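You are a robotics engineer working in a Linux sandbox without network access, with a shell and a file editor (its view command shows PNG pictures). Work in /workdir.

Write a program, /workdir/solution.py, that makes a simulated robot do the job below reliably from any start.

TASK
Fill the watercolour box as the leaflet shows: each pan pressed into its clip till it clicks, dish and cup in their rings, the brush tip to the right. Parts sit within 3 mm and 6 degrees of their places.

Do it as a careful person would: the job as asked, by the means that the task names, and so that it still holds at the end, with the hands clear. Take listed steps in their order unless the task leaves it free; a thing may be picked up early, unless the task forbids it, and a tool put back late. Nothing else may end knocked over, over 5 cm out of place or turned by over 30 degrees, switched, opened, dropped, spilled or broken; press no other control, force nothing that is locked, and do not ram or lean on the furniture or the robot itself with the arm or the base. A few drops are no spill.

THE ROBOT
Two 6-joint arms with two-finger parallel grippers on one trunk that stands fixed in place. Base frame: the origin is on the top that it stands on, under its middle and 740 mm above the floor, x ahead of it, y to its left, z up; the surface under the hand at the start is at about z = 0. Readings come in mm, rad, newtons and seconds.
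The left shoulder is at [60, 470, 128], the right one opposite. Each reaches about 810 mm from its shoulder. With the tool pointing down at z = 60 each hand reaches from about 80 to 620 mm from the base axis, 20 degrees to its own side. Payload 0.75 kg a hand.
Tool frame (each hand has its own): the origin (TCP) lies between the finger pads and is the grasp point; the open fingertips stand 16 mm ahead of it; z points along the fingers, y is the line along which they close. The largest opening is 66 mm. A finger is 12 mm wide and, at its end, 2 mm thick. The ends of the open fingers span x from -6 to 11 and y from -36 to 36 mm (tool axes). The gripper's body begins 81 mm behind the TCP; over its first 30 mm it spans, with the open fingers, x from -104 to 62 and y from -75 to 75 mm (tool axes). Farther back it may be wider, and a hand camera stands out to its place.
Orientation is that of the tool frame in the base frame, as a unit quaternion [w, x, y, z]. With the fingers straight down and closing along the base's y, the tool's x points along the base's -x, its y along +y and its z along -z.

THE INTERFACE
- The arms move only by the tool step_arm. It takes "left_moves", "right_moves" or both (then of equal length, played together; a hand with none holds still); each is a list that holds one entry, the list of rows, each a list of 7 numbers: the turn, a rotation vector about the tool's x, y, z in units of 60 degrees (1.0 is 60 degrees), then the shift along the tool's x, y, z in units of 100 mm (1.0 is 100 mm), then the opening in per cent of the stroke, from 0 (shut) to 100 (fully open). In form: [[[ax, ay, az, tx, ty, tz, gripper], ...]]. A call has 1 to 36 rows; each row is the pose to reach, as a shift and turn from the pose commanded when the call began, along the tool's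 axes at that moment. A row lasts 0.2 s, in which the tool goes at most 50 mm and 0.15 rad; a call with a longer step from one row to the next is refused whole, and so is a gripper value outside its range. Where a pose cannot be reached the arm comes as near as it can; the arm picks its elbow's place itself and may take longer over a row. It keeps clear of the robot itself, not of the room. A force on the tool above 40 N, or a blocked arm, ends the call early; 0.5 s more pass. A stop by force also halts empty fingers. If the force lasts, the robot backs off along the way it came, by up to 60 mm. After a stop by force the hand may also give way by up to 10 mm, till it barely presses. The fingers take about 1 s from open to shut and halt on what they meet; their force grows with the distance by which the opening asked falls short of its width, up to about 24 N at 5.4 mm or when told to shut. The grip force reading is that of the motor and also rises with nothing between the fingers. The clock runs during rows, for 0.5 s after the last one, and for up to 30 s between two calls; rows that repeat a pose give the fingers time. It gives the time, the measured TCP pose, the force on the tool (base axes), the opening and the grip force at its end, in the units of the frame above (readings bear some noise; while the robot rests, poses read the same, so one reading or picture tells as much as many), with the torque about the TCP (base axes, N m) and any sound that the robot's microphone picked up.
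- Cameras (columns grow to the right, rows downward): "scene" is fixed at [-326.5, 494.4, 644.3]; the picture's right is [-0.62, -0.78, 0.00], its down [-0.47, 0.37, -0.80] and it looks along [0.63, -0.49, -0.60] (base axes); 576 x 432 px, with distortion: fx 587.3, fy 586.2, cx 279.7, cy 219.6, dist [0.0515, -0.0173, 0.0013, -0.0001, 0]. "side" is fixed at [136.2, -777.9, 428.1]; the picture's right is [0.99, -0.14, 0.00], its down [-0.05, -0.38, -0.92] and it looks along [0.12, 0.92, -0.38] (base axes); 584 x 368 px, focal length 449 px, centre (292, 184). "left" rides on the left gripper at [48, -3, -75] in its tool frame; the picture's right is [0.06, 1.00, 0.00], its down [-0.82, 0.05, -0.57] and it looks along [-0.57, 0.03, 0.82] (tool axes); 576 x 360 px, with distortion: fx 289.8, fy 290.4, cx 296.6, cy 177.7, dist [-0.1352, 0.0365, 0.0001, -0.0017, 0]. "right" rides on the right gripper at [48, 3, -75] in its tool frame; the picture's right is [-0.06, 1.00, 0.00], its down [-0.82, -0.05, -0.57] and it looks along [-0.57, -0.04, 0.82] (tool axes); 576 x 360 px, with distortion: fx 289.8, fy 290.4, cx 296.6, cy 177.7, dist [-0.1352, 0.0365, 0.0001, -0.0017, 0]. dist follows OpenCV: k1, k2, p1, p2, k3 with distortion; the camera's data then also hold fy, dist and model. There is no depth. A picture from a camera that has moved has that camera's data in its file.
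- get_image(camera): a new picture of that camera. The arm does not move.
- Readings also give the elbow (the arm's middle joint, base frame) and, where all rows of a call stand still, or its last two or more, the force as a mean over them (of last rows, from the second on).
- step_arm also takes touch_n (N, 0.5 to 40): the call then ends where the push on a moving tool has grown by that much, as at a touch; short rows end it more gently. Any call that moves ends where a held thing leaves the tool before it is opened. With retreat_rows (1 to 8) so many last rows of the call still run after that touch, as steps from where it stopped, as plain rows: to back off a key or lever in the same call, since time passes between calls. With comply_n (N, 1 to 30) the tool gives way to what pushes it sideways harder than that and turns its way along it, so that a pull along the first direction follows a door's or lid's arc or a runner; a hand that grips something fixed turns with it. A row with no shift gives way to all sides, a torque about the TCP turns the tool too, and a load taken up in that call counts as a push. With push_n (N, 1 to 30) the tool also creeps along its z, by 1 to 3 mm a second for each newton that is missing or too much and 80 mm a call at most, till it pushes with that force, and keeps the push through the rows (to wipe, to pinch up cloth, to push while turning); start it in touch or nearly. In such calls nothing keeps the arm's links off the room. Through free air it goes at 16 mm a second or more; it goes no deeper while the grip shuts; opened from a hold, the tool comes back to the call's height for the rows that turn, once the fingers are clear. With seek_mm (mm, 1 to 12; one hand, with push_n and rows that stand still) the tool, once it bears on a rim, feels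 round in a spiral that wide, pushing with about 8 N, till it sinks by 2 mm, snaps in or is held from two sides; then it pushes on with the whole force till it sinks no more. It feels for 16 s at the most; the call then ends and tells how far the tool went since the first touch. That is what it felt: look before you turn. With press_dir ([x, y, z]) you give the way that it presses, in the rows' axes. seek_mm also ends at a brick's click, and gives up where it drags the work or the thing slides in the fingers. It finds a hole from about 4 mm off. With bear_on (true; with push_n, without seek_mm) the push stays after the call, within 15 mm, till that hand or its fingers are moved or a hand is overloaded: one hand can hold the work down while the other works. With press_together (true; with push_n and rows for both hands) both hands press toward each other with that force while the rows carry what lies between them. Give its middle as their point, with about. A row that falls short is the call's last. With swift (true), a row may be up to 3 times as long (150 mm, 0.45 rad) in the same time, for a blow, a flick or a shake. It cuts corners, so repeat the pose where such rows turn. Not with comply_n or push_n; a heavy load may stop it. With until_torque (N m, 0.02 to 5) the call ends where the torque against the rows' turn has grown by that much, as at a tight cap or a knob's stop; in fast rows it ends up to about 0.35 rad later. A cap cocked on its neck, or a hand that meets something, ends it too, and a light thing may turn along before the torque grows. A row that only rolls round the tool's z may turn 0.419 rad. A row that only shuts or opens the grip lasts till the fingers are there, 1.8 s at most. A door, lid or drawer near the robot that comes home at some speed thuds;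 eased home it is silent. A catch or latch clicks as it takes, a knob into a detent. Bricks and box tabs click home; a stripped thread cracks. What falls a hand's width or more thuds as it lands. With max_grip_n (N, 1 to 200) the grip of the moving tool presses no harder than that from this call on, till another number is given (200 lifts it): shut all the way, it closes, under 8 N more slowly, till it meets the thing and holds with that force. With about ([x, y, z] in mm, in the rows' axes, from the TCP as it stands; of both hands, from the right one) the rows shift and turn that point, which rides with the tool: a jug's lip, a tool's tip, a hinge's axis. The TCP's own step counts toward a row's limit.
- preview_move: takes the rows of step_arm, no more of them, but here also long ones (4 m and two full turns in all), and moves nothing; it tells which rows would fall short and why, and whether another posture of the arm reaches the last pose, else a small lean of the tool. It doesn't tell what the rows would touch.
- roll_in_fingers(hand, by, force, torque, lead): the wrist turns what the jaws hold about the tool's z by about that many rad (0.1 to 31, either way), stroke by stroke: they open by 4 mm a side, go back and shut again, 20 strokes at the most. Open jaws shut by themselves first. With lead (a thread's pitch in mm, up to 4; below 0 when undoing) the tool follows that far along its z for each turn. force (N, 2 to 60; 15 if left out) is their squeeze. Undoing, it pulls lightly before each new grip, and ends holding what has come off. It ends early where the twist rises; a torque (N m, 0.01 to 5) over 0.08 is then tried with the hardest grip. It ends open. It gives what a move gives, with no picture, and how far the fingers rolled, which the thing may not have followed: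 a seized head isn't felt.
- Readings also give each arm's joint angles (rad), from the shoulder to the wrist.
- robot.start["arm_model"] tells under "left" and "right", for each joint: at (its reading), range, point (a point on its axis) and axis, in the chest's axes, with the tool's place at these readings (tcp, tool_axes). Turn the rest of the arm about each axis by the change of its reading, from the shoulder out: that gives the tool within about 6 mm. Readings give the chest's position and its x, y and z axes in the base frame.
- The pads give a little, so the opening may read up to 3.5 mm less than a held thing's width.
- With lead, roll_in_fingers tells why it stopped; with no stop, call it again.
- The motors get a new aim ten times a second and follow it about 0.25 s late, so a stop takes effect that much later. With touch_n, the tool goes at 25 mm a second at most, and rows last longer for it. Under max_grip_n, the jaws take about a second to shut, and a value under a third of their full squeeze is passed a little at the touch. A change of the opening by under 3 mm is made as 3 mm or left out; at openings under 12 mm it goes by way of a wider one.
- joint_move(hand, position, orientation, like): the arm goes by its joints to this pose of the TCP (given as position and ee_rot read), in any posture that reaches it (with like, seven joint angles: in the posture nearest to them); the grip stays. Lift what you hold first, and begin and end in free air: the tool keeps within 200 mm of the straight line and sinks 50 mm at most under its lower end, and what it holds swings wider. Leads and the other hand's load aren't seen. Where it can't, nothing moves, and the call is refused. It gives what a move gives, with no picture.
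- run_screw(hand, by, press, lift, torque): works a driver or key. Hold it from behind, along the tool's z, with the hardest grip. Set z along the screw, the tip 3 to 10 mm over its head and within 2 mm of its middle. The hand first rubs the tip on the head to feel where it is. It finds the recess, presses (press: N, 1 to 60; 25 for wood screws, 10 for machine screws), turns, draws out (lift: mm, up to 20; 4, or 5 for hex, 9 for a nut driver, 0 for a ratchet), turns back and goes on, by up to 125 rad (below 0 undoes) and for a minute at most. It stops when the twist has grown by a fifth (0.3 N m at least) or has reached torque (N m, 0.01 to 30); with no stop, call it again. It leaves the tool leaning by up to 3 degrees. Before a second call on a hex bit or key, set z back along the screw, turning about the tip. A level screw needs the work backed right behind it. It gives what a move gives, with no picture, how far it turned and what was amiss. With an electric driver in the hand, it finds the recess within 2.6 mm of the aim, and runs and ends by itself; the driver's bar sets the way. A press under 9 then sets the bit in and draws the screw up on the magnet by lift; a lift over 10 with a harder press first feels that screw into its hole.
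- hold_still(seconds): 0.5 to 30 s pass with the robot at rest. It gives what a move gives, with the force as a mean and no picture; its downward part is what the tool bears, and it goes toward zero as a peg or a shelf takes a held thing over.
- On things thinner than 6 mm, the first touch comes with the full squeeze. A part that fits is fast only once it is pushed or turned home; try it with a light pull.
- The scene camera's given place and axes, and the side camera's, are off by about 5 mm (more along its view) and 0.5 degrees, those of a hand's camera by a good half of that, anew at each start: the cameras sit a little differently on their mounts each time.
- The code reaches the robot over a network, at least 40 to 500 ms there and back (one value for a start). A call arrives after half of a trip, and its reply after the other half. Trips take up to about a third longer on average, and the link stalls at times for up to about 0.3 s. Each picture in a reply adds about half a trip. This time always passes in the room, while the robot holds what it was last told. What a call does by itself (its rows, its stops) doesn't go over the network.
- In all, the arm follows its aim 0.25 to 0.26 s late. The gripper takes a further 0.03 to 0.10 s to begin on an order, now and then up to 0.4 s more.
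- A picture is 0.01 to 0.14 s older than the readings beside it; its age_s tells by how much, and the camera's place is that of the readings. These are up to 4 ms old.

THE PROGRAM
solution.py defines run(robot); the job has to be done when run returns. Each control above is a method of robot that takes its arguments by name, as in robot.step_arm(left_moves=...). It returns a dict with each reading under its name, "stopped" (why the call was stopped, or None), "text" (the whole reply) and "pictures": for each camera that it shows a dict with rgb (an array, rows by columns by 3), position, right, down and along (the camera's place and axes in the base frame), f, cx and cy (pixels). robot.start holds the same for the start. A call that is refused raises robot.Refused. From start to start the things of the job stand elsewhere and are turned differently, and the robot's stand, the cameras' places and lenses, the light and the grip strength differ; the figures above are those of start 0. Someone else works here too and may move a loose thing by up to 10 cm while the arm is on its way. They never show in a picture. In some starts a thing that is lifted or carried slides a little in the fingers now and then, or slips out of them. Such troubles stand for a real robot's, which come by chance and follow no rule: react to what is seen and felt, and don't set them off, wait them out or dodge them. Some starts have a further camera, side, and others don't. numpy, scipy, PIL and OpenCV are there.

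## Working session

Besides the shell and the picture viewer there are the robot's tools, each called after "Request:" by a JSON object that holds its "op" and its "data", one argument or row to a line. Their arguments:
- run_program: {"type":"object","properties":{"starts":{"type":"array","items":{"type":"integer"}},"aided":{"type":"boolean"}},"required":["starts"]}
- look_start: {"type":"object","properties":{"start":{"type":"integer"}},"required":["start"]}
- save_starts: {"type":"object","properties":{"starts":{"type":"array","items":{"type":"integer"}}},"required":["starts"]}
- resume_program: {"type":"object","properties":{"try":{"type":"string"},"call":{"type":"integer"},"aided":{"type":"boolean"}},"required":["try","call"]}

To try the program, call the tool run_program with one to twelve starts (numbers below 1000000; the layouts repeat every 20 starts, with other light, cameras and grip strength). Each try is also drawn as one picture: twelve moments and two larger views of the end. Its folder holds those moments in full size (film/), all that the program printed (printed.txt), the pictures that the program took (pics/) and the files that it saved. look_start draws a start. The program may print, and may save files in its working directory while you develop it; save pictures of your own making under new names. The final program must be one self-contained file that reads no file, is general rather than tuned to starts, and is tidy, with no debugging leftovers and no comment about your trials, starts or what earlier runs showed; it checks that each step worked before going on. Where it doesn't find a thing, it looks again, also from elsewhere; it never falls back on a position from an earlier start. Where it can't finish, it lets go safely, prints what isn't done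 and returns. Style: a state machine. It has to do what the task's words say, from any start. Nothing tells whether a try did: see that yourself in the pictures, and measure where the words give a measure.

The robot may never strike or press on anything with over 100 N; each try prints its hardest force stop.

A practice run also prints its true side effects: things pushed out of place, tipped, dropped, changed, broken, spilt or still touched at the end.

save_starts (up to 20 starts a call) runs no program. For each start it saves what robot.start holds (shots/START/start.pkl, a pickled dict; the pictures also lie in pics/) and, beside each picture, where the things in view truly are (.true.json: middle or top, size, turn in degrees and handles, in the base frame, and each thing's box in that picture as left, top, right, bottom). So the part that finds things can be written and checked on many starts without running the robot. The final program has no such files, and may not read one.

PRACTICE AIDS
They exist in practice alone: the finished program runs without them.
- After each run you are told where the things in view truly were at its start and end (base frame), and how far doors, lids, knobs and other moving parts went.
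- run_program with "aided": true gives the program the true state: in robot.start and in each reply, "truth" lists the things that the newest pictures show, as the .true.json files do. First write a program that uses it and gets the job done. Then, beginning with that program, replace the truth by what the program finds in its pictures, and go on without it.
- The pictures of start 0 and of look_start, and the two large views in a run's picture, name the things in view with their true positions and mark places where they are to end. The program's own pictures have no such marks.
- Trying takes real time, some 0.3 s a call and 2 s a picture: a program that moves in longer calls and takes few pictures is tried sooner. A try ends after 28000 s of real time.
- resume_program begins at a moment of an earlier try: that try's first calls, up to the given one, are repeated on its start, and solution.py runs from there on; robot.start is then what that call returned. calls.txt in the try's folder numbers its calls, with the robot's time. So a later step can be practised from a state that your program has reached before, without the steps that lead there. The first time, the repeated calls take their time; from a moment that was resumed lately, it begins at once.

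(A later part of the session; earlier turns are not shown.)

Request:
{"op": "save_starts", "data": {
  "starts": [60,61,62,63,64,65,66,67,68,69,70,71,72,73,74,75,76,77,78,79]
}}

```text
shots/60: start.pkl, pics/000_scene.true.json, pics/000_right.true.json, pics/000_left.true.json, pics/000_side.true.json
shots/61: start.pkl, pics/000_scene.true.json, pics/000_right.true.json, pics/000_left.true.json, pics/000_side.true.json
shots/62: start.pkl, pics/000_scene.true.json, pics/000_right.true.json, pics/000_left.true.json, pics/000_side.true.json
shots/63: start.pkl, pics/000_scene.true.json, pics/000_right.true.json, pics/000_left.true.json, pics/000_side.true.json
shots/64: start.pkl, pics/000_scene.true.json, pics/000_right.true.json, pics/000_left.true.json, pics/000_side.true.json
shots/65: start.pkl, pics/000_scene.true.json, pics/000_right.true.json, pics/000_left.true.json, pics/000_side.true.json
shots/66: start.pkl, pics/000_scene.true.json, pics/000_right.true.json, pics/000_left.true.json, pics/000_side.true.json
shots/67: start.pkl, pics/000_scene.true.json, pics/000_right.true.json, pics/000_left.true.json, pics/000_side.true.json
shots/68: start.pkl, pics/000_scene.true.json, pics/000_right.true.json, pics/000_left.true.json, pics/000_side.true.json
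shots/69: start.pkl, pics/000_scene.true.json, pics/000_right.true.json, pics/000_left.true.json, pics/000_side.true.json
shots/70: start.pkl, pics/000_scene.true.json, pics/000_right.true.json, pics/000_left.true.json, pics/000_side.true.json
shots/71: start.pkl, pics/000_scene.true.json, pics/000_right.true.json, pics/000_left.true.json, pics/000_side.true.json
shots/72: start.pkl, pics/000_scene.true.json, pics/000_right.true.json, pics/000_left.true.json, pics/000_side.true.json
shots/73: start.pkl, pics/000_scene.true.json, pics/000_right.true.json, pics/000_left.true.json, pics/000_side.true.json
shots/74: start.pkl, pics/000_scene.true.json, pics/000_right.true.json, pics/000_left.true.json, pics/000_side.true.json
shots/75: start.pkl, pics/000_scene.true.json, pics/000_right.true.json, pics/000_left.true.json, pics/000_side.true.json
shots/76: start.pkl, pics/000_scene.true.json, pics/000_right.true.json, pics/000_left.true.json, pics/000_side.true.json
shots/77: start.pkl, pics/000_scene.true.json, pics/000_right.true.json, pics/000_left.true.json, pics/000_side.true.json
shots/78: start.pkl, pics/000_scene.true.json, pics/000_right.true.json, pics/000_left.true.json, pics/000_side.true.json
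shots/79: start.pkl, pics/000_scene.true.json, pics/000_right.true.json, pics/000_left.true.json, pics/000_side.true.json
```

```bash
cd /workdir && ls && cat src/a_core.py
```

```text
build.sh
dev
pics
runs
shots
solution.py
src
start0
tmp
"""Fill the watercolour box: ten pans, the dish, the cup and the brush.

Lengths are in mm, poses are 4 x 4 matrices in the base frame, and a twist is a
shift and a rotation vector. The hand cameras measure each thing against a model
of its edges; the box doubles as the target on which the arms are calibrated.
"""
from collections import namedtuple
from itertools import product

import cv2
import numpy as np
from scipy.optimize import linear_sum_assignment

X, Y, Z = np.eye(3)
DEG = np.pi / 180


# ---------------------------------------------------------------- geometry

def pose(rotation=np.eye(3), position=(0, 0, 0)):
    T = np.eye(4)
    T[:3, :3], T[:3, 3] = rotation, position
    return T


def shift(x, y, z):
    return pose(position=(x, y, z))


def turn(axis, angle):
    return pose(cv2.Rodrigues(np.asarray(axis, float) * angle)[0])


def twist(x):
    return pose(cv2.Rodrigues(np.array(x[3:6], float))[0], x[:3])


def untwist(T):
    R = T[:3, :3]
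    sine = np.array([R[2, 1] - R[1, 2], R[0, 2] - R[2, 0], R[1, 0] - R[0, 1]]) / 2
    angle = np.arctan2(np.linalg.norm(sine), (np.trace(R) - 1) / 2)
    vector = sine / np.sinc(angle / np.pi) if angle < 3 else cv2.Rodrigues(R.copy())[0].ravel()
    return np.r_[T[:3, 3], vector]


def inv(T):
    return pose(T[:3, :3].T, -T[:3, :3].T @ T[:3, 3])


def place(T, points):
    return np.asarray(points, float) @ T[:3, :3].T + T[:3, 3]


def adjoint(T):
    """Takes a twist in the frame T to the frame that T is given in."""
    R = T[:3, :3]
    return np.block([[R, np.cross(T[:3, 3], R.T).T], [np.zeros((3, 3)), R]])


def unit(v):
    return v / (np.linalg.norm(v, axis=-1, keepdims=True) + 1e-12)


def wrap(angle):
    return (angle + np.pi) % (2 * np.pi) - np.pi


def heading(v):
    return np.arctan2(v[1], v[0])


def between(a, b):
    return np.arccos(np.clip(unit(a) @ unit(b), -1, 1))


def nearest_rotation(M):
    u, _, vt = np.linalg.svd(M)
    return u @ np.diag([1, 1, np.linalg.det(u @ vt)]) @ vt


def from_quaternion(q):
    v = np.array(q[1:], float)
    return turn(unit(v), 2 * np.arctan2(np.linalg.norm(v), q[0]))[:3, :3]


def to_quaternion(T):
    vector = untwist(T)[3:]
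    half = np.linalg.norm(vector) / 2
    return [float(np.cos(half)), *map(float, unit(vector) * np.sin(half))]


def downward(position, yaw=0.0, lean=0.0):
    """The tool pointing down; its camera looks along yaw, and lean swings the tip that way."""
    return shift(*position) @ turn(Z, yaw) @ turn(Y, np.pi - lean)


def spread(mm, degrees):
    """The covariance of a twist from its standard deviations."""
    return np.diag(np.r_[np.ones(3) * mm, np.ones(3) * degrees * DEG] ** 2)


def grid(*axes):
    return np.array(list(product(*axes)), float)


# ---------------------------------------------------------------- pictures

def camera_pose(picture):
    axes = np.array([picture['right'], picture['down'], picture['along']], float).T
    return pose(nearest_rotation(axes), picture['position'])


class View:
    """A picture with the pose of its camera and a mask of what must not be used in it."""

    def __init__(self, picture, T):
        self.T = T
        self.rgb = cv2.GaussianBlur(np.asarray(picture['rgb'], np.float32), (0, 0), 0.6)
        self.focal = np.array([picture['f'], picture.get('fy', picture['f'])])
        self.centre = np.array([picture['cx'], picture['cy']])
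        self.dist = np.array(picture.get('dist', np.zeros(5)), float)
        self.mask = np.zeros(self.rgb.shape[:2], np.uint8)
        self.white = max(np.percentile(self.rgb[:170].mean(2), 98), 60.0)

    @property
    def eye(self):
        return self.T[:3, 3]

    def project(self, points):
        """Pixels of points; those far outside the field of view stay outside the picture."""
        c = (np.asarray(points, float) - self.eye) @ self.T[:3, :3]
        depth = np.maximum(c[..., 2], np.hypot(c[..., 0], c[..., 1]) / 2.2 + 1e-9)
        x, y = c[..., 0] / depth, c[..., 1] / depth
        k1, k2, p1, p2, k3 = self.dist
        r2 = x * x + y * y
        gain = 1 + r2 * (k1 + r2 * (k2 + r2 * k3))
        u = x * gain + 2 * p1 * x * y + p2 * (r2 + 2 * x * x)
        v = y * gain + 2 * p2 * x * y + p1 * (r2 + 2 * y * y)
        return np.stack([u, v], -1) * self.focal + self.centre

    def flat(self, pixels):
        """Pixels as x / z and y / z in the camera's frame."""
        seen = ((np.asarray(pixels, float) - self.centre) / self.focal).reshape(-1, 1, 2)
        return cv2.undistortPointsIter(seen, np.eye(3), self.dist, None, None, (3, 30, 1e-8))[:, 0]

    def rays(self, pixels):
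        flat = self.flat(pixels)
        return unit(np.c_[flat, np.ones(len(flat))]) @ self.T[:3, :3].T

    def on_level(self, pixels, z):
        rays = self.rays(pixels)
        return self.eye + rays * ((z - self.eye[2]) / np.minimum(rays[:, 2], -0.05))[:, None]

    def sample(self, pixels, image=None, method=cv2.INTER_LINEAR):
        """Values at a table (rows, columns, 2) of pixels."""
        return cv2.remap(self.rgb if image is None else image, pixels.astype(np.float32), None,
                         method, borderMode=cv2.BORDER_REPLICATE)

    def usable(self, pixels, mask=None):
        mask = self.mask if mask is None else mask
        last = np.array(mask.shape[::-1]) - 3
        inner = np.clip(pixels, 2, last)
        index = np.rint(inner).astype(int)
        return (inner == pixels).all(-1) & (mask[index[..., 1], index[..., 0]] == 0)

    def covering(self, bodies, margin=3):
        """The view's mask with the outlines of convex bodies added."""
        mask = self.mask.copy()
        for points in bodies:
            if ((points - self.eye) @ self.T[:3, 2]).min() > 1:
                hull = cv2.convexHull(np.rint(self.project(points)).astype(np.int32))
                cv2.fillConvexPoly(mask, hull, 1)
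                cv2.polylines(mask, [hull], True, 1, 2 * margin)
        return mask


# ---------------------------------------------------------------- fitting edges

# Points on the edges of a model, the way that each edge runs, the way across it, and
# which side is the brighter: +1 the one that 'across' points to, -1 the other, 0 unknown.
Edges = namedtuple('Edges', 'points along across bright')
# A fitted pose, the covariance of its twist, the share of the edges in view that lie
# where they should, and the number of those.
Fit = namedtuple('Fit', 'T cov score count')


def line(a, b, across, bright, pitch=2.0):
    a, b = np.asarray(a, float), np.asarray(b, float)
    count = max(2, int(np.linalg.norm(b - a) / pitch) + 1)
    ones = np.ones((count, 1))
    return Edges(np.linspace(a, b, count), ones * unit(b - a), ones * across, ones[:, 0] * bright)


def circle(centre, radius, bright, count=48):
    angles = np.arange(count) * 2 * np.pi / count
    out = np.c_[np.cos(angles), np.sin(angles), np.zeros(count)]
    return Edges(np.asarray(centre) + radius * out, np.cross(Z, out), out, np.full(count, float(bright)))


def join(parts):
    return Edges(*map(np.concatenate, zip(*parts)))


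def only(edges, keep):
    return Edges(*(field[keep] for field in edges))


def drawn(view, model, T, mask):
    """The model's edges in view, their pixels, and the pixel normals toward the bright side."""
    edges = model(place(inv(T), view.eye))
    pixels = view.project(place(T, edges.points))
    keep = view.usable(pixels, mask)
    edges, pixels = only(edges, keep), pixels[keep]
    along = unit(view.project(place(T, edges.points + 0.3 * edges.along)) - pixels)
    normals = along[:, ::-1] * [1, -1]
    across = view.project(place(T, edges.points + 0.3 * edges.across)) - pixels
    side = np.where((across * normals).sum(1) < 0, -1, 1) * np.where(edges.bright < 0, -1, 1)
    return edges, pixels, normals * side[:, None]


def find_edges(view, edges, pixels, normals, reach, mask):
    """Along each normal: the offset of the likeliest edge, its weight and its sense."""
    steps = np.arange(-reach - 1, reach + 1.01, 0.5)
    spots = pixels[:, None] + steps[:, None] * normals[:, None]
    profile = view.sample(spots, method=cv2.INTER_CUBIC)
    slope = profile[:, 2:] - profile[:, :-2]
    pale = profile.min(2)
    sense = np.where(pale[:, 2:] < pale[:, :-2], -1.0, 1.0)
    strength = np.sqrt((slope ** 2).mean(2)) / view.white
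    strength *= np.where(edges.bright[:, None] == 0, 1, sense)
    before, middle, after = strength[:, :-2], strength[:, 1:-1], strength[:, 2:]
    steps = steps[2:-2]
    merit = middle / (abs(middle) + 0.06) * np.exp(-0.5 * (steps / reach) ** 2)
    merit *= (middle >= before) & (middle > after) & (middle > 0.014)
    merit *= view.usable(spots[:, 2:-2], mask)
    best = np.arange(len(pixels)), merit.argmax(1)
    bend = np.minimum(before[best] - 2 * middle[best] + after[best], -1e-9)
    offset = steps[best[1]] + np.clip(0.25 * (before[best] - after[best]) / bend, -0.5, 0.5)
    weight = (merit[best] > 0) * middle[best] / (abs(middle[best]) + 0.04)
    return offset, weight, sense[:, 1:-1][best]


def fit(view, model, prior, cov, reaches=(6, 4, 3, 2, 2), mask=None, start=None):
    """Fits a model's pose to the picture, with a Gaussian prior on its twist.

    Blur and glare move each edge toward its dark side; that is fitted along with the pose.
    """
    known = np.zeros((7, 7))
    known[:6, :6], known[6, 6] = np.linalg.inv(cov), 4.0
    state = np.r_[np.zeros(6) if start is None else untwist(inv(prior) @ start), 0.0]
    nudges = np.r_[np.full(3, 0.05), np.full(3, 0.001)]
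    for reach in reaches:
        T = prior @ twist(state)
        edges, pixels, normals = drawn(view, model, T, mask)
        if len(pixels) < 12:
            return Fit(prior, cov, 0.0, 0)
        offset, weight, sense = find_edges(view, edges, pixels, normals, reach, mask)
        nudged = [prior @ twist(state[:6] + d) for d in np.diag(nudges)]
        J = np.array([((view.project(place(N, edges.points)) - pixels) * normals).sum(1)
                      for N in nudged]).T / nudges
        J = np.c_[J, -sense]
        offset += sense * state[6]
        step = np.zeros(7)
        for scale in (reach, reach / 2, reach / 4, reach / 4):
            weighted = J.T * (weight / (1 + ((offset - J @ step) / scale) ** 2))
            information = weighted @ J + known
            step = np.linalg.solve(information, weighted @ offset - known @ state)
        state += step
    good = (weight > 0) & (abs(offset - J @ step) < 0.8)
    return Fit(prior @ twist(state), np.linalg.inv(information)[:6, :6], good.mean(), int(good.sum()))


def sweep(view, model, T, twists, blur=1.5, mask=None):
    """Of the poses T @ twist, the one whose edges meet the most contrast."""
    edges, _, normals = drawn(view, model, T, mask)
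    if len(normals) < 12:
        return T
    every = slice(None, None, len(normals) // 300 + 1)
    edges, normals = only(edges, every), normals[every]
    grey = cv2.GaussianBlur(view.rgb.min(2), (0, 0), blur) * (blur / view.white)
    slopes = np.dstack(np.gradient(grey)[::-1])
    poses = np.array([T @ twist(x) for x in twists])
    pixels = view.project(edges.points @ poses[:, :3, :3].transpose(0, 2, 1) + poses[:, None, :3, 3])
    contrast = (view.sample(pixels, slopes) * normals).sum(2)
    contrast = np.where(edges.bright == 0, abs(contrast), contrast)
    return poses[(np.tanh(contrast / 0.08) * view.usable(pixels, mask)).sum(1).argmax()]
```

```bash
cd /workdir && cat src/b_models.py && cat src/c_arm.py
```

```text
# ---------------------------------------------------------------- the gripper

# 'The tip' is the frame with the tool's axes midway between the ends of the fingers.
TIP = shift(3, 0, 16)
FULL_OPENING = 66.0


def finger_edges(opening):
    parts = []
    for side in (1, -1):
        y = side * opening / 2
        parts += [line((5.4, y + side * 2.8, -2), (13.1, y + side * 19, -40), X, 1, 1.5),
                  line((3.5, y, 0), (-3.5, y, 0), -side * Y, 1, 0.7),
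                  line((-5.7, y + side * 0.2, -2), (-18.9, y + side * 3.8, -40), -side * Y, 1, 1.5)]
    return join(parts)


def finger_bodies(opening, length):
    """The corners of both fingers, from their ends to that far back."""
    corners = [(5, 0, 0), (5, 2, 0), (-5, 0, 0), (-5, 2, 0)]
    corners += [(x, y, -length) for x in (5 + 0.2 * length, -5 - 0.35 * length)
                for y in (0.05 * length, 2 + 0.43 * length)]
    return [(np.array(corners) + [0, opening / 2, 0]) * [1, side, 1] for side in (1, -1)]


def gripper_shadow(opening):
    """The convex parts of the gripper that its own camera sees."""
    rack = grid((-20, 30), (opening / 2 + 4, opening / 2 + 60), (-70, -66))
    rack[rack[:, 0] < 0, 2] += 30
    return finger_bodies(opening, 70) + [rack, rack * [1, -1, 1]]


# ---------------------------------------------------------------- the box

# The box's frame lies on the table under its middle; the rings are toward -y, on the right.
BOARD_TOP, FLOOR, RAIL, RIM = 12.0, 16.1, 19.9, 20.7
BOX_HALF = np.array([78.0, 108.0])
BOARD_HALF = np.array([140.0, 350.0])
ROWS, COLUMNS = (44.0, -12.0), (82.0, 56.0, 30.0, 4.0, -22.0)
DISH_RING, CUP_RING = (42.1, -72.6), (-18.0, -72.6)
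HOLDERS = ((-56.0, 0.0), (-56.0, 60.0))


def box_walls():
    """The top edges of the box's walls, and the height of the foot of those that show there."""
    walls = []
    for inset, facing, foot in ((0, 1, np.nan), (3, -1, FLOOR)):
        x, y = BOX_HALF - inset
        for s in (1, -1):
            walls += [(line((s * x, -100, RIM), (s * x, 100, RIM), s * facing * X, 1, 2.5), foot),
                      (line((-70, s * y, RIM), (70, s * y, RIM), s * facing * Y, 1, 2.5), foot)]
    plain = []
    for x, s in product(ROWS, (1, -1)):
        plain.append(line((x + s * 18.6, -34, RAIL), (x + s * 18.6, 94, RAIL), s * X, 1, 3))
        for y in COLUMNS:
            plain.append(line((x + s * 15.6, y - 6, RAIL), (x + s * 15.6, y + 6, RAIL), -s * X, 1, 3))
        for y in 95 - 26 * np.arange(6) + s * 2.85:
            plain.append(line((x - 11, y, RAIL - 0.2), (x + 11, y, RAIL - 0.2), s * Y, 1, 2))
    for centre, radius in ((DISH_RING, 25.9), (CUP_RING, 17.9)):
        inner = circle((*centre, RIM + 0.2), radius, 1, 40)
        plain += [inner._replace(across=-inner.across), circle((*centre, RIM + 0.2), radius + 1.8, 1, 40)]
    walls += [(edges, np.nan) for edges in plain]
    return join(e for e, _ in walls), np.concatenate([np.full(len(e.points), z) for e, z in walls])


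BOX_WALLS, BOX_FEET = box_walls()


def box_edges(eye):
    """A wall turned away shows its top edge; the black rim, seen from inside, its foot."""
    facing = ((eye - BOX_WALLS.points) * BOX_WALLS.across).sum(1) > 0
    points = BOX_WALLS.points.copy()
    points[facing, 2] = BOX_FEET[facing]
    return only(BOX_WALLS._replace(points=points), ~np.isnan(points[:, 2]))


def rim_edges(eye):
    edges = box_edges(eye)
    return only(edges, (abs(edges.points[:, :2]) > BOX_HALF - 3.5).any(1) & (
        (edges.points * edges.across).sum(1) < 0))


def box_guesses(view, near, count=3):
    """Where, seen from above, a bright field of the box's size has a dark border."""
    pitch, half = 3.0, 110
    steps = np.arange(-half, half + 1) * pitch
    plan = grid(steps, steps, [RAIL]).reshape(len(steps), len(steps), 3)
    inward = (BOX_HALF - 3 - abs(plan[half - 45:half + 46, half - 45:half + 46, :2])).min(2)
    template = ((inward > 1) & (inward < 13)) * 1.0 - ((inward < -1) & (inward > -13))
    template = (template - template[template != 0].mean() * abs(template)).astype(np.float32)
    found = []
    for yaw in np.arange(-40, 41, 4) * DEG:
        frame = shift(*near[:2], 0) @ turn(Z, yaw)
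        pixels = view.project(place(frame, plan))
        bright = np.tanh((view.sample(pixels).min(2) / view.white - 0.55) / 0.12)
        match = cv2.filter2D((bright * view.usable(pixels)).astype(np.float32), -1, template,
                             borderType=cv2.BORDER_CONSTANT)
        i, j = np.unravel_index(match.argmax(), match.shape)
        found.append((match.max(), frame @ shift(steps[i], steps[j], 0)))
    return [T for _, T in sorted(found, key=lambda item: -item[0])[:count]]


# ---------------------------------------------------------------- the pans

# A pan's frame is at its middle, with x along its length and z out of the paint.
PAN = np.array([15.0, 9.5, 6.0])
PAINT = np.array([13.75, 8.27, 6.0])
CORNERS = grid((-1, 1), (-1, 1), (-1, 1))


def pan_lines():
    axes, outline = np.eye(3), []
    for k, first, second in product(range(3), (1, -1), (1, -1)):
        faces = np.array([first * axes[(k + 1) % 3], second * axes[(k + 2) % 3]])
        out, run = faces.sum(0), axes[k] * (PAN[k] - 1.2)
        middle = np.clip(out * PAN, (-14.75, -9.27, -5.0), (14.75, 9.27, 5.9))  # the edges are rounded
        outline.append((faces, line(middle - run, middle + run, out, -1, 1.0)))
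    paint = []
    for k, side in product((0, 1), (1, -1)):
        middle, run = (side * axes[k] + Z) * PAINT, axes[1 - k] * (PAINT[1 - k] - 1.2)
        paint.append(line(middle - run, middle + run, side * axes[k], 1, 1.0))
    return outline, join(paint)


PAN_OUTLINE, PAINT_OUTLINE = pan_lines()


def pan_edges(eye):
    parts = [edges for faces, edges in PAN_OUTLINE if (faces @ eye > abs(faces) @ PAN).sum() == 1]
    return join(parts + [PAINT_OUTLINE] * int(unit(eye - PAINT * Z)[2] > 0.2))


# ---------------------------------------------------------------- the arms

class Trouble(Exception):
    """A step didn't work out."""


class Arm:
    """One arm: where its tip truly is, and how to get it there against friction and sag."""

    JOINTS = [0, 1, 3, 4, 5, 6]
    # How far the readings may be off: the tool's seat, joint zeros, joint flex, the arm's foot.
    DOUBT = np.r_[[0.7] * 3, [0.005] * 3, [0.025] * 6, [0.02] * 6, [3.0] * 3, [0.008] * 3]
    STIFFNESS = np.array([300.0, 300.0, 300.0, 45.0, 45.0, 45.0]) * 1000

    def __init__(self, robot, side):
        self.robot, self.side = robot, side
        start, model = robot.start, robot.start['arm_model'][side]
        chest = np.array(start['chest position'], float)
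        self.zero = np.array(model['at'], float)[self.JOINTS]
        self.limits = np.array(model['range'], float)[self.JOINTS]
        self.pivots = np.array(model['point'], float)[self.JOINTS] + chest
        self.axes = unit(np.array(model['axis'], float)[self.JOINTS])
        self.flange = pose(nearest_rotation(np.array(model['tool_axes'], float).T), model['tcp'] + chest)
        self.shoulder = self.pivots[0]
        self.errors = np.zeros(len(self.DOUBT))
        # For each joint: where it comes to rest off its command, by an offset, sag and friction.
        self.slack = np.c_[np.zeros(6), [0, 15, 10, 0, 0, 0], [5.5, 13, 10, 3.5, 4, 6]] / 1000
        self.slack_cov = np.array([np.diag([2e-3, 1e-2, 3e-3]) ** 2] * 6)
        self.q = self.home = np.array(start[side + '_joint angles'], float)[self.JOINTS]
        self.opening = FULL_OPENING
        self.take(start)
        self.command, self.in_step = self.reading, False
        self.read_mount = inv(self.reading) @ camera_pose(start['pictures'][side])
        self.mount = inv(TIP) @ self.read_mount

    # kinematics

    def chain(self, q):
        """The TCP's pose at these joint angles, and each joint's twist in the base frame."""
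        R, p, pivots, axes = np.eye(3), np.zeros(3), np.zeros((6, 3)), np.zeros((6, 3))
        for j in range(6):
            pivots[j], axes[j] = R @ self.pivots[j] + p, R @ self.axes[j]
            R = R @ cv2.Rodrigues(self.axes[j] * (q[j] - self.zero[j]))[0]
            p = pivots[j] - R @ self.pivots[j]
        return pose(R, p) @ self.flange, np.r_[np.cross(pivots, axes).T, axes.T]

    def load(self, q):
        """How hard the weight of the hand pulls on each joint, about 1 at the most."""
        T, screws = self.chain(q)
        x, y, _ = place(T, (0, 0, -80))
        return -(screws[2] + screws[3] * y - screws[4] * x) / 500

    def true_chain(self, q):
        e = self.errors
        T, screws = self.chain(q + e[6:12] + e[12:18] * self.load(q))
        foot = shift(*self.shoulder) @ twist(e[18:]) @ shift(*-self.shoulder)
        return foot @ T @ TIP @ twist(e[:6]), screws

    def error_twists(self):
        """How the tip moves with each of the errors, as twists in the base frame."""
        T, screws = self.true_chain(self.q)
        return np.c_[adjoint(T), screws, screws * self.load(self.q), adjoint(shift(*self.shoulder))]

    def solve(self, goal, q=None, chain=None):
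        """The joint angles that bring the tip to a pose, or None."""
        chain = chain or self.true_chain
        if q is None:
            q = self.home.copy()
            swing = wrap(heading(goal[:3, 3] - self.shoulder) - heading(chain(q)[0][:3, 3] - self.shoulder))
            q[0] += swing * self.axes[0, 2]
            left = inv(chain(q)[0]) @ goal
            q[5] += (np.arctan2(left[1, 0] - left[0, 1], left[0, 0] + left[1, 1])
                     * (self.axes[5] @ self.flange[:3, 2]))
        scale = np.array([1, 1, 1, 200, 200, 200])
        for _ in range(25):
            T, screws = chain(q)
            miss = untwist(inv(T) @ goal) * scale
            if abs(miss).max() < 0.01:
                return np.r_[q[:5], wrap(q[5])]
            J = adjoint(inv(T)) @ screws * scale[:, None]
            step = np.linalg.solve(J.T @ J + np.eye(6), J.T @ miss)
            q = q + step / max(1, abs(step).max() / 0.35)
        return None

    def room(self, goal):
        """How far, in rad, the arm stays from its limits and from full stretch at a pose."""
        q = self.solve(goal)
        if q is None:
            return -1.0
        return min((q - self.limits[:, 0]).min(), (self.limits[:, 1] - q).min(), q[2] - 0.3, q[4] - 0.3)

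    # readings

    def take(self, reply):
        self.reply = reply
        self.width = float(reply[self.side + '_gripper_width'])
        self.force = np.array(reply.get(self.side + '_mean force', reply[self.side + '_force']), float)
        self.q = np.array(reply[self.side + '_joint angles'], float)[self.JOINTS]
        self.read(pose(from_quaternion(reply[self.side + '_ee_rot']), reply[self.side + '_position']))

    def read(self, reading):
        self.reading = reading
        q = self.solve(reading, self.q, self.chain)
        self.q = self.q if q is None else q

    @property
    def tip(self):
        return self.true_chain(self.q)[0]

    def view_of(self, picture):
        view = View(picture, self.tip @ self.mount)
        view.mask = view.covering([place(self.tip, body) for body in gripper_shadow(self.width)], 2)
        return view

    def look(self):
        picture = self.robot.get_image(camera=self.side)['pictures'][self.side]
        self.picture = picture
        self.read(camera_pose(picture) @ inv(self.read_mount))
        return self.view_of(picture)

    def find_fingers(self, picture):
        """Finds how the camera sits on the hand from the outline of the open fingers."""
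        view, edges = View(picture, inv(TIP) @ self.read_mount), finger_edges(self.width)
        near = np.arange(-7, 7.1)
        start = sweep(view, lambda eye: edges, np.eye(4), grid(near, near, near[::2], [0], [0], [0]))
        found = fit(view, lambda eye: edges, np.eye(4), spread(3, 0.3), start=start)
        if found.score > 0.88:
            self.mount = inv(found.T) @ view.T
        return found.score > 0.88

    # moving

    def resume(self):
        """Makes the pose that the robot counts its rows from a known one again."""
        angles = np.insert(self.q, 2, 0.0)
        goal = self.chain(self.commanded(self.q, np.zeros(6)))[0]
        self.take(self.robot.joint_move(hand=self.side, position=goal[:3, 3].tolist(),
                                        orientation=to_quaternion(goal), like=angles.tolist()))
        self.command, self.in_step = goal, not self.reply['stopped']

    def terms(self, q, way):
        return np.c_[np.ones(6), self.load(q), -way]

    def commanded(self, q, way):
        """The command under which joints that move that way come to rest at q."""
        return q - (self.slack * self.terms(q, way)).sum(1)

    def learn_slack(self, aimed, way, moved):
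        for j, terms in enumerate(self.terms(aimed, way)):
            miss = self.q[j] - aimed[j]
            if abs(moved[j]) > 0.015 and abs(way[j]) == 1 and abs(miss) < 0.04:
                cov = self.slack_cov[j] + np.eye(3) * 4e-4 ** 2
                gain = cov @ terms / (terms @ cov @ terms + 3e-3 ** 2)
                self.slack[j] += gain * miss
                self.slack_cov[j] = cov - np.outer(gain, terms @ cov)

    def play(self, commands, **options):
        """Sends TCP poses as rows, in as many calls as they need."""
        poses, last = [], self.command
        for T in commands:
            step = untwist(inv(last) @ T)
            count = int(max(np.linalg.norm(step[:3]) / 46, np.linalg.norm(step[3:]) / 0.145)) + 1
            poses += [last @ twist(step * k / count) for k in range(1, count + 1)]
            last = T
        while poses:
            count = min(36, len(poses)) if len(poses) < 20 else min(20, len(poses) - 2)
            batch, poses = poses[:count], poses[count:]
            steps = [untwist(inv(self.command) @ T) for T in batch]
            rows = [[*(x[3:] / (60 * DEG)), *(x[:3] / 100), 100 * self.opening / FULL_OPENING] for x in steps]
            self.take(self.robot.step_arm(**{self.side + '_moves': [np.array(rows).tolist()]}, **options))
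            self.command = batch[-1]
            if self.reply['stopped']:
                self.command, self.in_step = self.reading, False
                raise Trouble(f'the {self.side} arm was stopped: {self.reply["stopped"]}')

    def move(self, *goals, pace=34.0, hold=0, **options):
        """Moves the tip in straight lines through the goals, by about pace mm a row."""
        commands, q, way = [], self.q, np.zeros(6)
        for goal in goals:
            first, last = q, self.solve(goal)
            if last is None or (last < self.limits[:, 0]).any() or (last > self.limits[:, 1]).any():
                raise Trouble(f'a pose is out of the {self.side} arm\'s reach')
            origin = self.true_chain(first)[0]
            length = np.linalg.norm(goal[:3, 3] - origin[:3, 3])
            swing = max(np.linalg.norm(untwist(inv(origin) @ goal)[3:]), abs(last - first)[3:].max())
            count = int(max(length, swing * 280) / pace) + 1
            for share in np.arange(1, count + 1) / count:
                rough = first + (last - first) * share
                T = self.true_chain(rough)[0]
                T[:3, 3] = origin[:3, 3] + (goal[:3, 3] - origin[:3, 3]) * share
                exact = self.solve(T, rough)
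                exact = rough if exact is None or abs(exact - rough).max() > 1 else exact
                way, q = np.clip((exact - q) * count / 0.002, -1, 1), exact
                commands.append(self.chain(self.commanded(q, way))[0])
        self.play(commands + commands[-1:] * hold, **options)
        self.learn_slack(q, way, last - first)

    def press(self, point, force, rows=4):
        """Pushes on a point that the hand touches, by winding up each soft joint for its share."""
        torque = self.true_chain(self.q)[1].T @ np.r_[force, np.cross(point, force)]
        way = np.clip(torque / self.STIFFNESS / 0.003, -1, 1)
        shares = np.minimum(np.arange(1, rows + 3) / rows, 1)
        self.play([self.chain(self.commanded(self.q, way) + torque / self.STIFFNESS * k)[0] for k in shares])

    def miss(self, goal):
        return goal[:3, 3] - self.tip[:3, 3]

    def grip(self, opening, **options):
        self.opening = opening
        self.play([self.command], **options)

    def aimed(self, point, yaw, lean, distance):
        """The pose from which the camera has a point in the free upper half of its picture."""
        spot = self.mount[:3, 3] + distance * np.array([-np.sin(20 * DEG), 0, np.cos(20 * DEG)])
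        return downward(point, yaw, lean) @ shift(*-spot)


class Calibration:
    """A Kalman filter for the errors of both arms and for the place of the box."""

    def __init__(self, arms):
        self.arms = arms
        self.box = shift(250, -40, 0)
        self.cov = np.diag(np.r_[Arm.DOUBT, Arm.DOUBT, 100, 100, 0.3] ** 2)
        self.level = np.eye(6)[:, [0, 1, 5]]

    def columns(self, arm):
        return np.arange(len(Arm.DOUBT)) + len(Arm.DOUBT) * self.arms.index(arm)

    def loosen(self, mm, degrees):
        self.cov[-3:, -3:] += np.diag([mm, mm, degrees * DEG]) ** 2

    def expect(self, arm, box):
        """How the box's seen pose depends on the unknowns, and how far off it may be."""
        H = np.zeros((6, len(self.cov)))
        H[:, self.columns(arm)] = -adjoint(inv(box)) @ arm.error_twists()
        H[:, -3:] = self.level
        to_box = adjoint(inv(box) @ arm.tip)
        return H, H @ self.cov @ H.T + to_box @ spread(0.5, 0.15) @ to_box.T

    def measure(self, arm, view, box, start):
        S = self.expect(arm, box)[1]
        outline = fit(view, rim_edges, box, S, (14, 10, 6, 4), start=start)
        return fit(view, box_edges, box, S, (4, 3, 2, 2), start=outline.T)

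    def track(self, arm, view):
        """The box in a view, searched for around its expected place."""
        values, vectors = np.linalg.eigh(self.expect(arm, self.box)[1])
        random = np.random.default_rng(0).normal(size=(1500, 6)) * np.sqrt(values) @ vectors.T
        starts = self.box, sweep(view, box_edges, self.box, random, 2.5)
        return max((self.measure(arm, view, self.box, T) for T in starts), key=lambda f: f.count)

    def search(self, arm, view):
        """The box anywhere in a view; its expected place is moved there if it is found."""
        tries = [(T, self.measure(arm, view, T, T)) for T in box_guesses(view, self.box[:3, 3])]
        guess, found = max(tries, key=lambda item: item[1].count)
        if self.sure(found):
            self.box = guess
        return guess, found

    @staticmethod
    def sure(found):
        return found.score > 0.5 and found.count > 150

    def update(self, arm, found):
        H, S = self.expect(arm, self.box)
        seen = untwist(inv(self.box) @ found.T)
        gain = self.cov @ H.T @ np.linalg.inv(S)
        change = gain @ seen
        self.cov = self.cov - gain @ (S - found.cov) @ gain.T
        self.cov += np.diag(np.r_[Arm.DOUBT, Arm.DOUBT, 20, 20, 0.03] ** 2) * (seen[3:] @ seen[3:]) / 4
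        for each in self.arms:
            each.errors = each.errors + change[self.columns(each)]
        self.box = self.box @ twist(self.level @ change[-3:])
```

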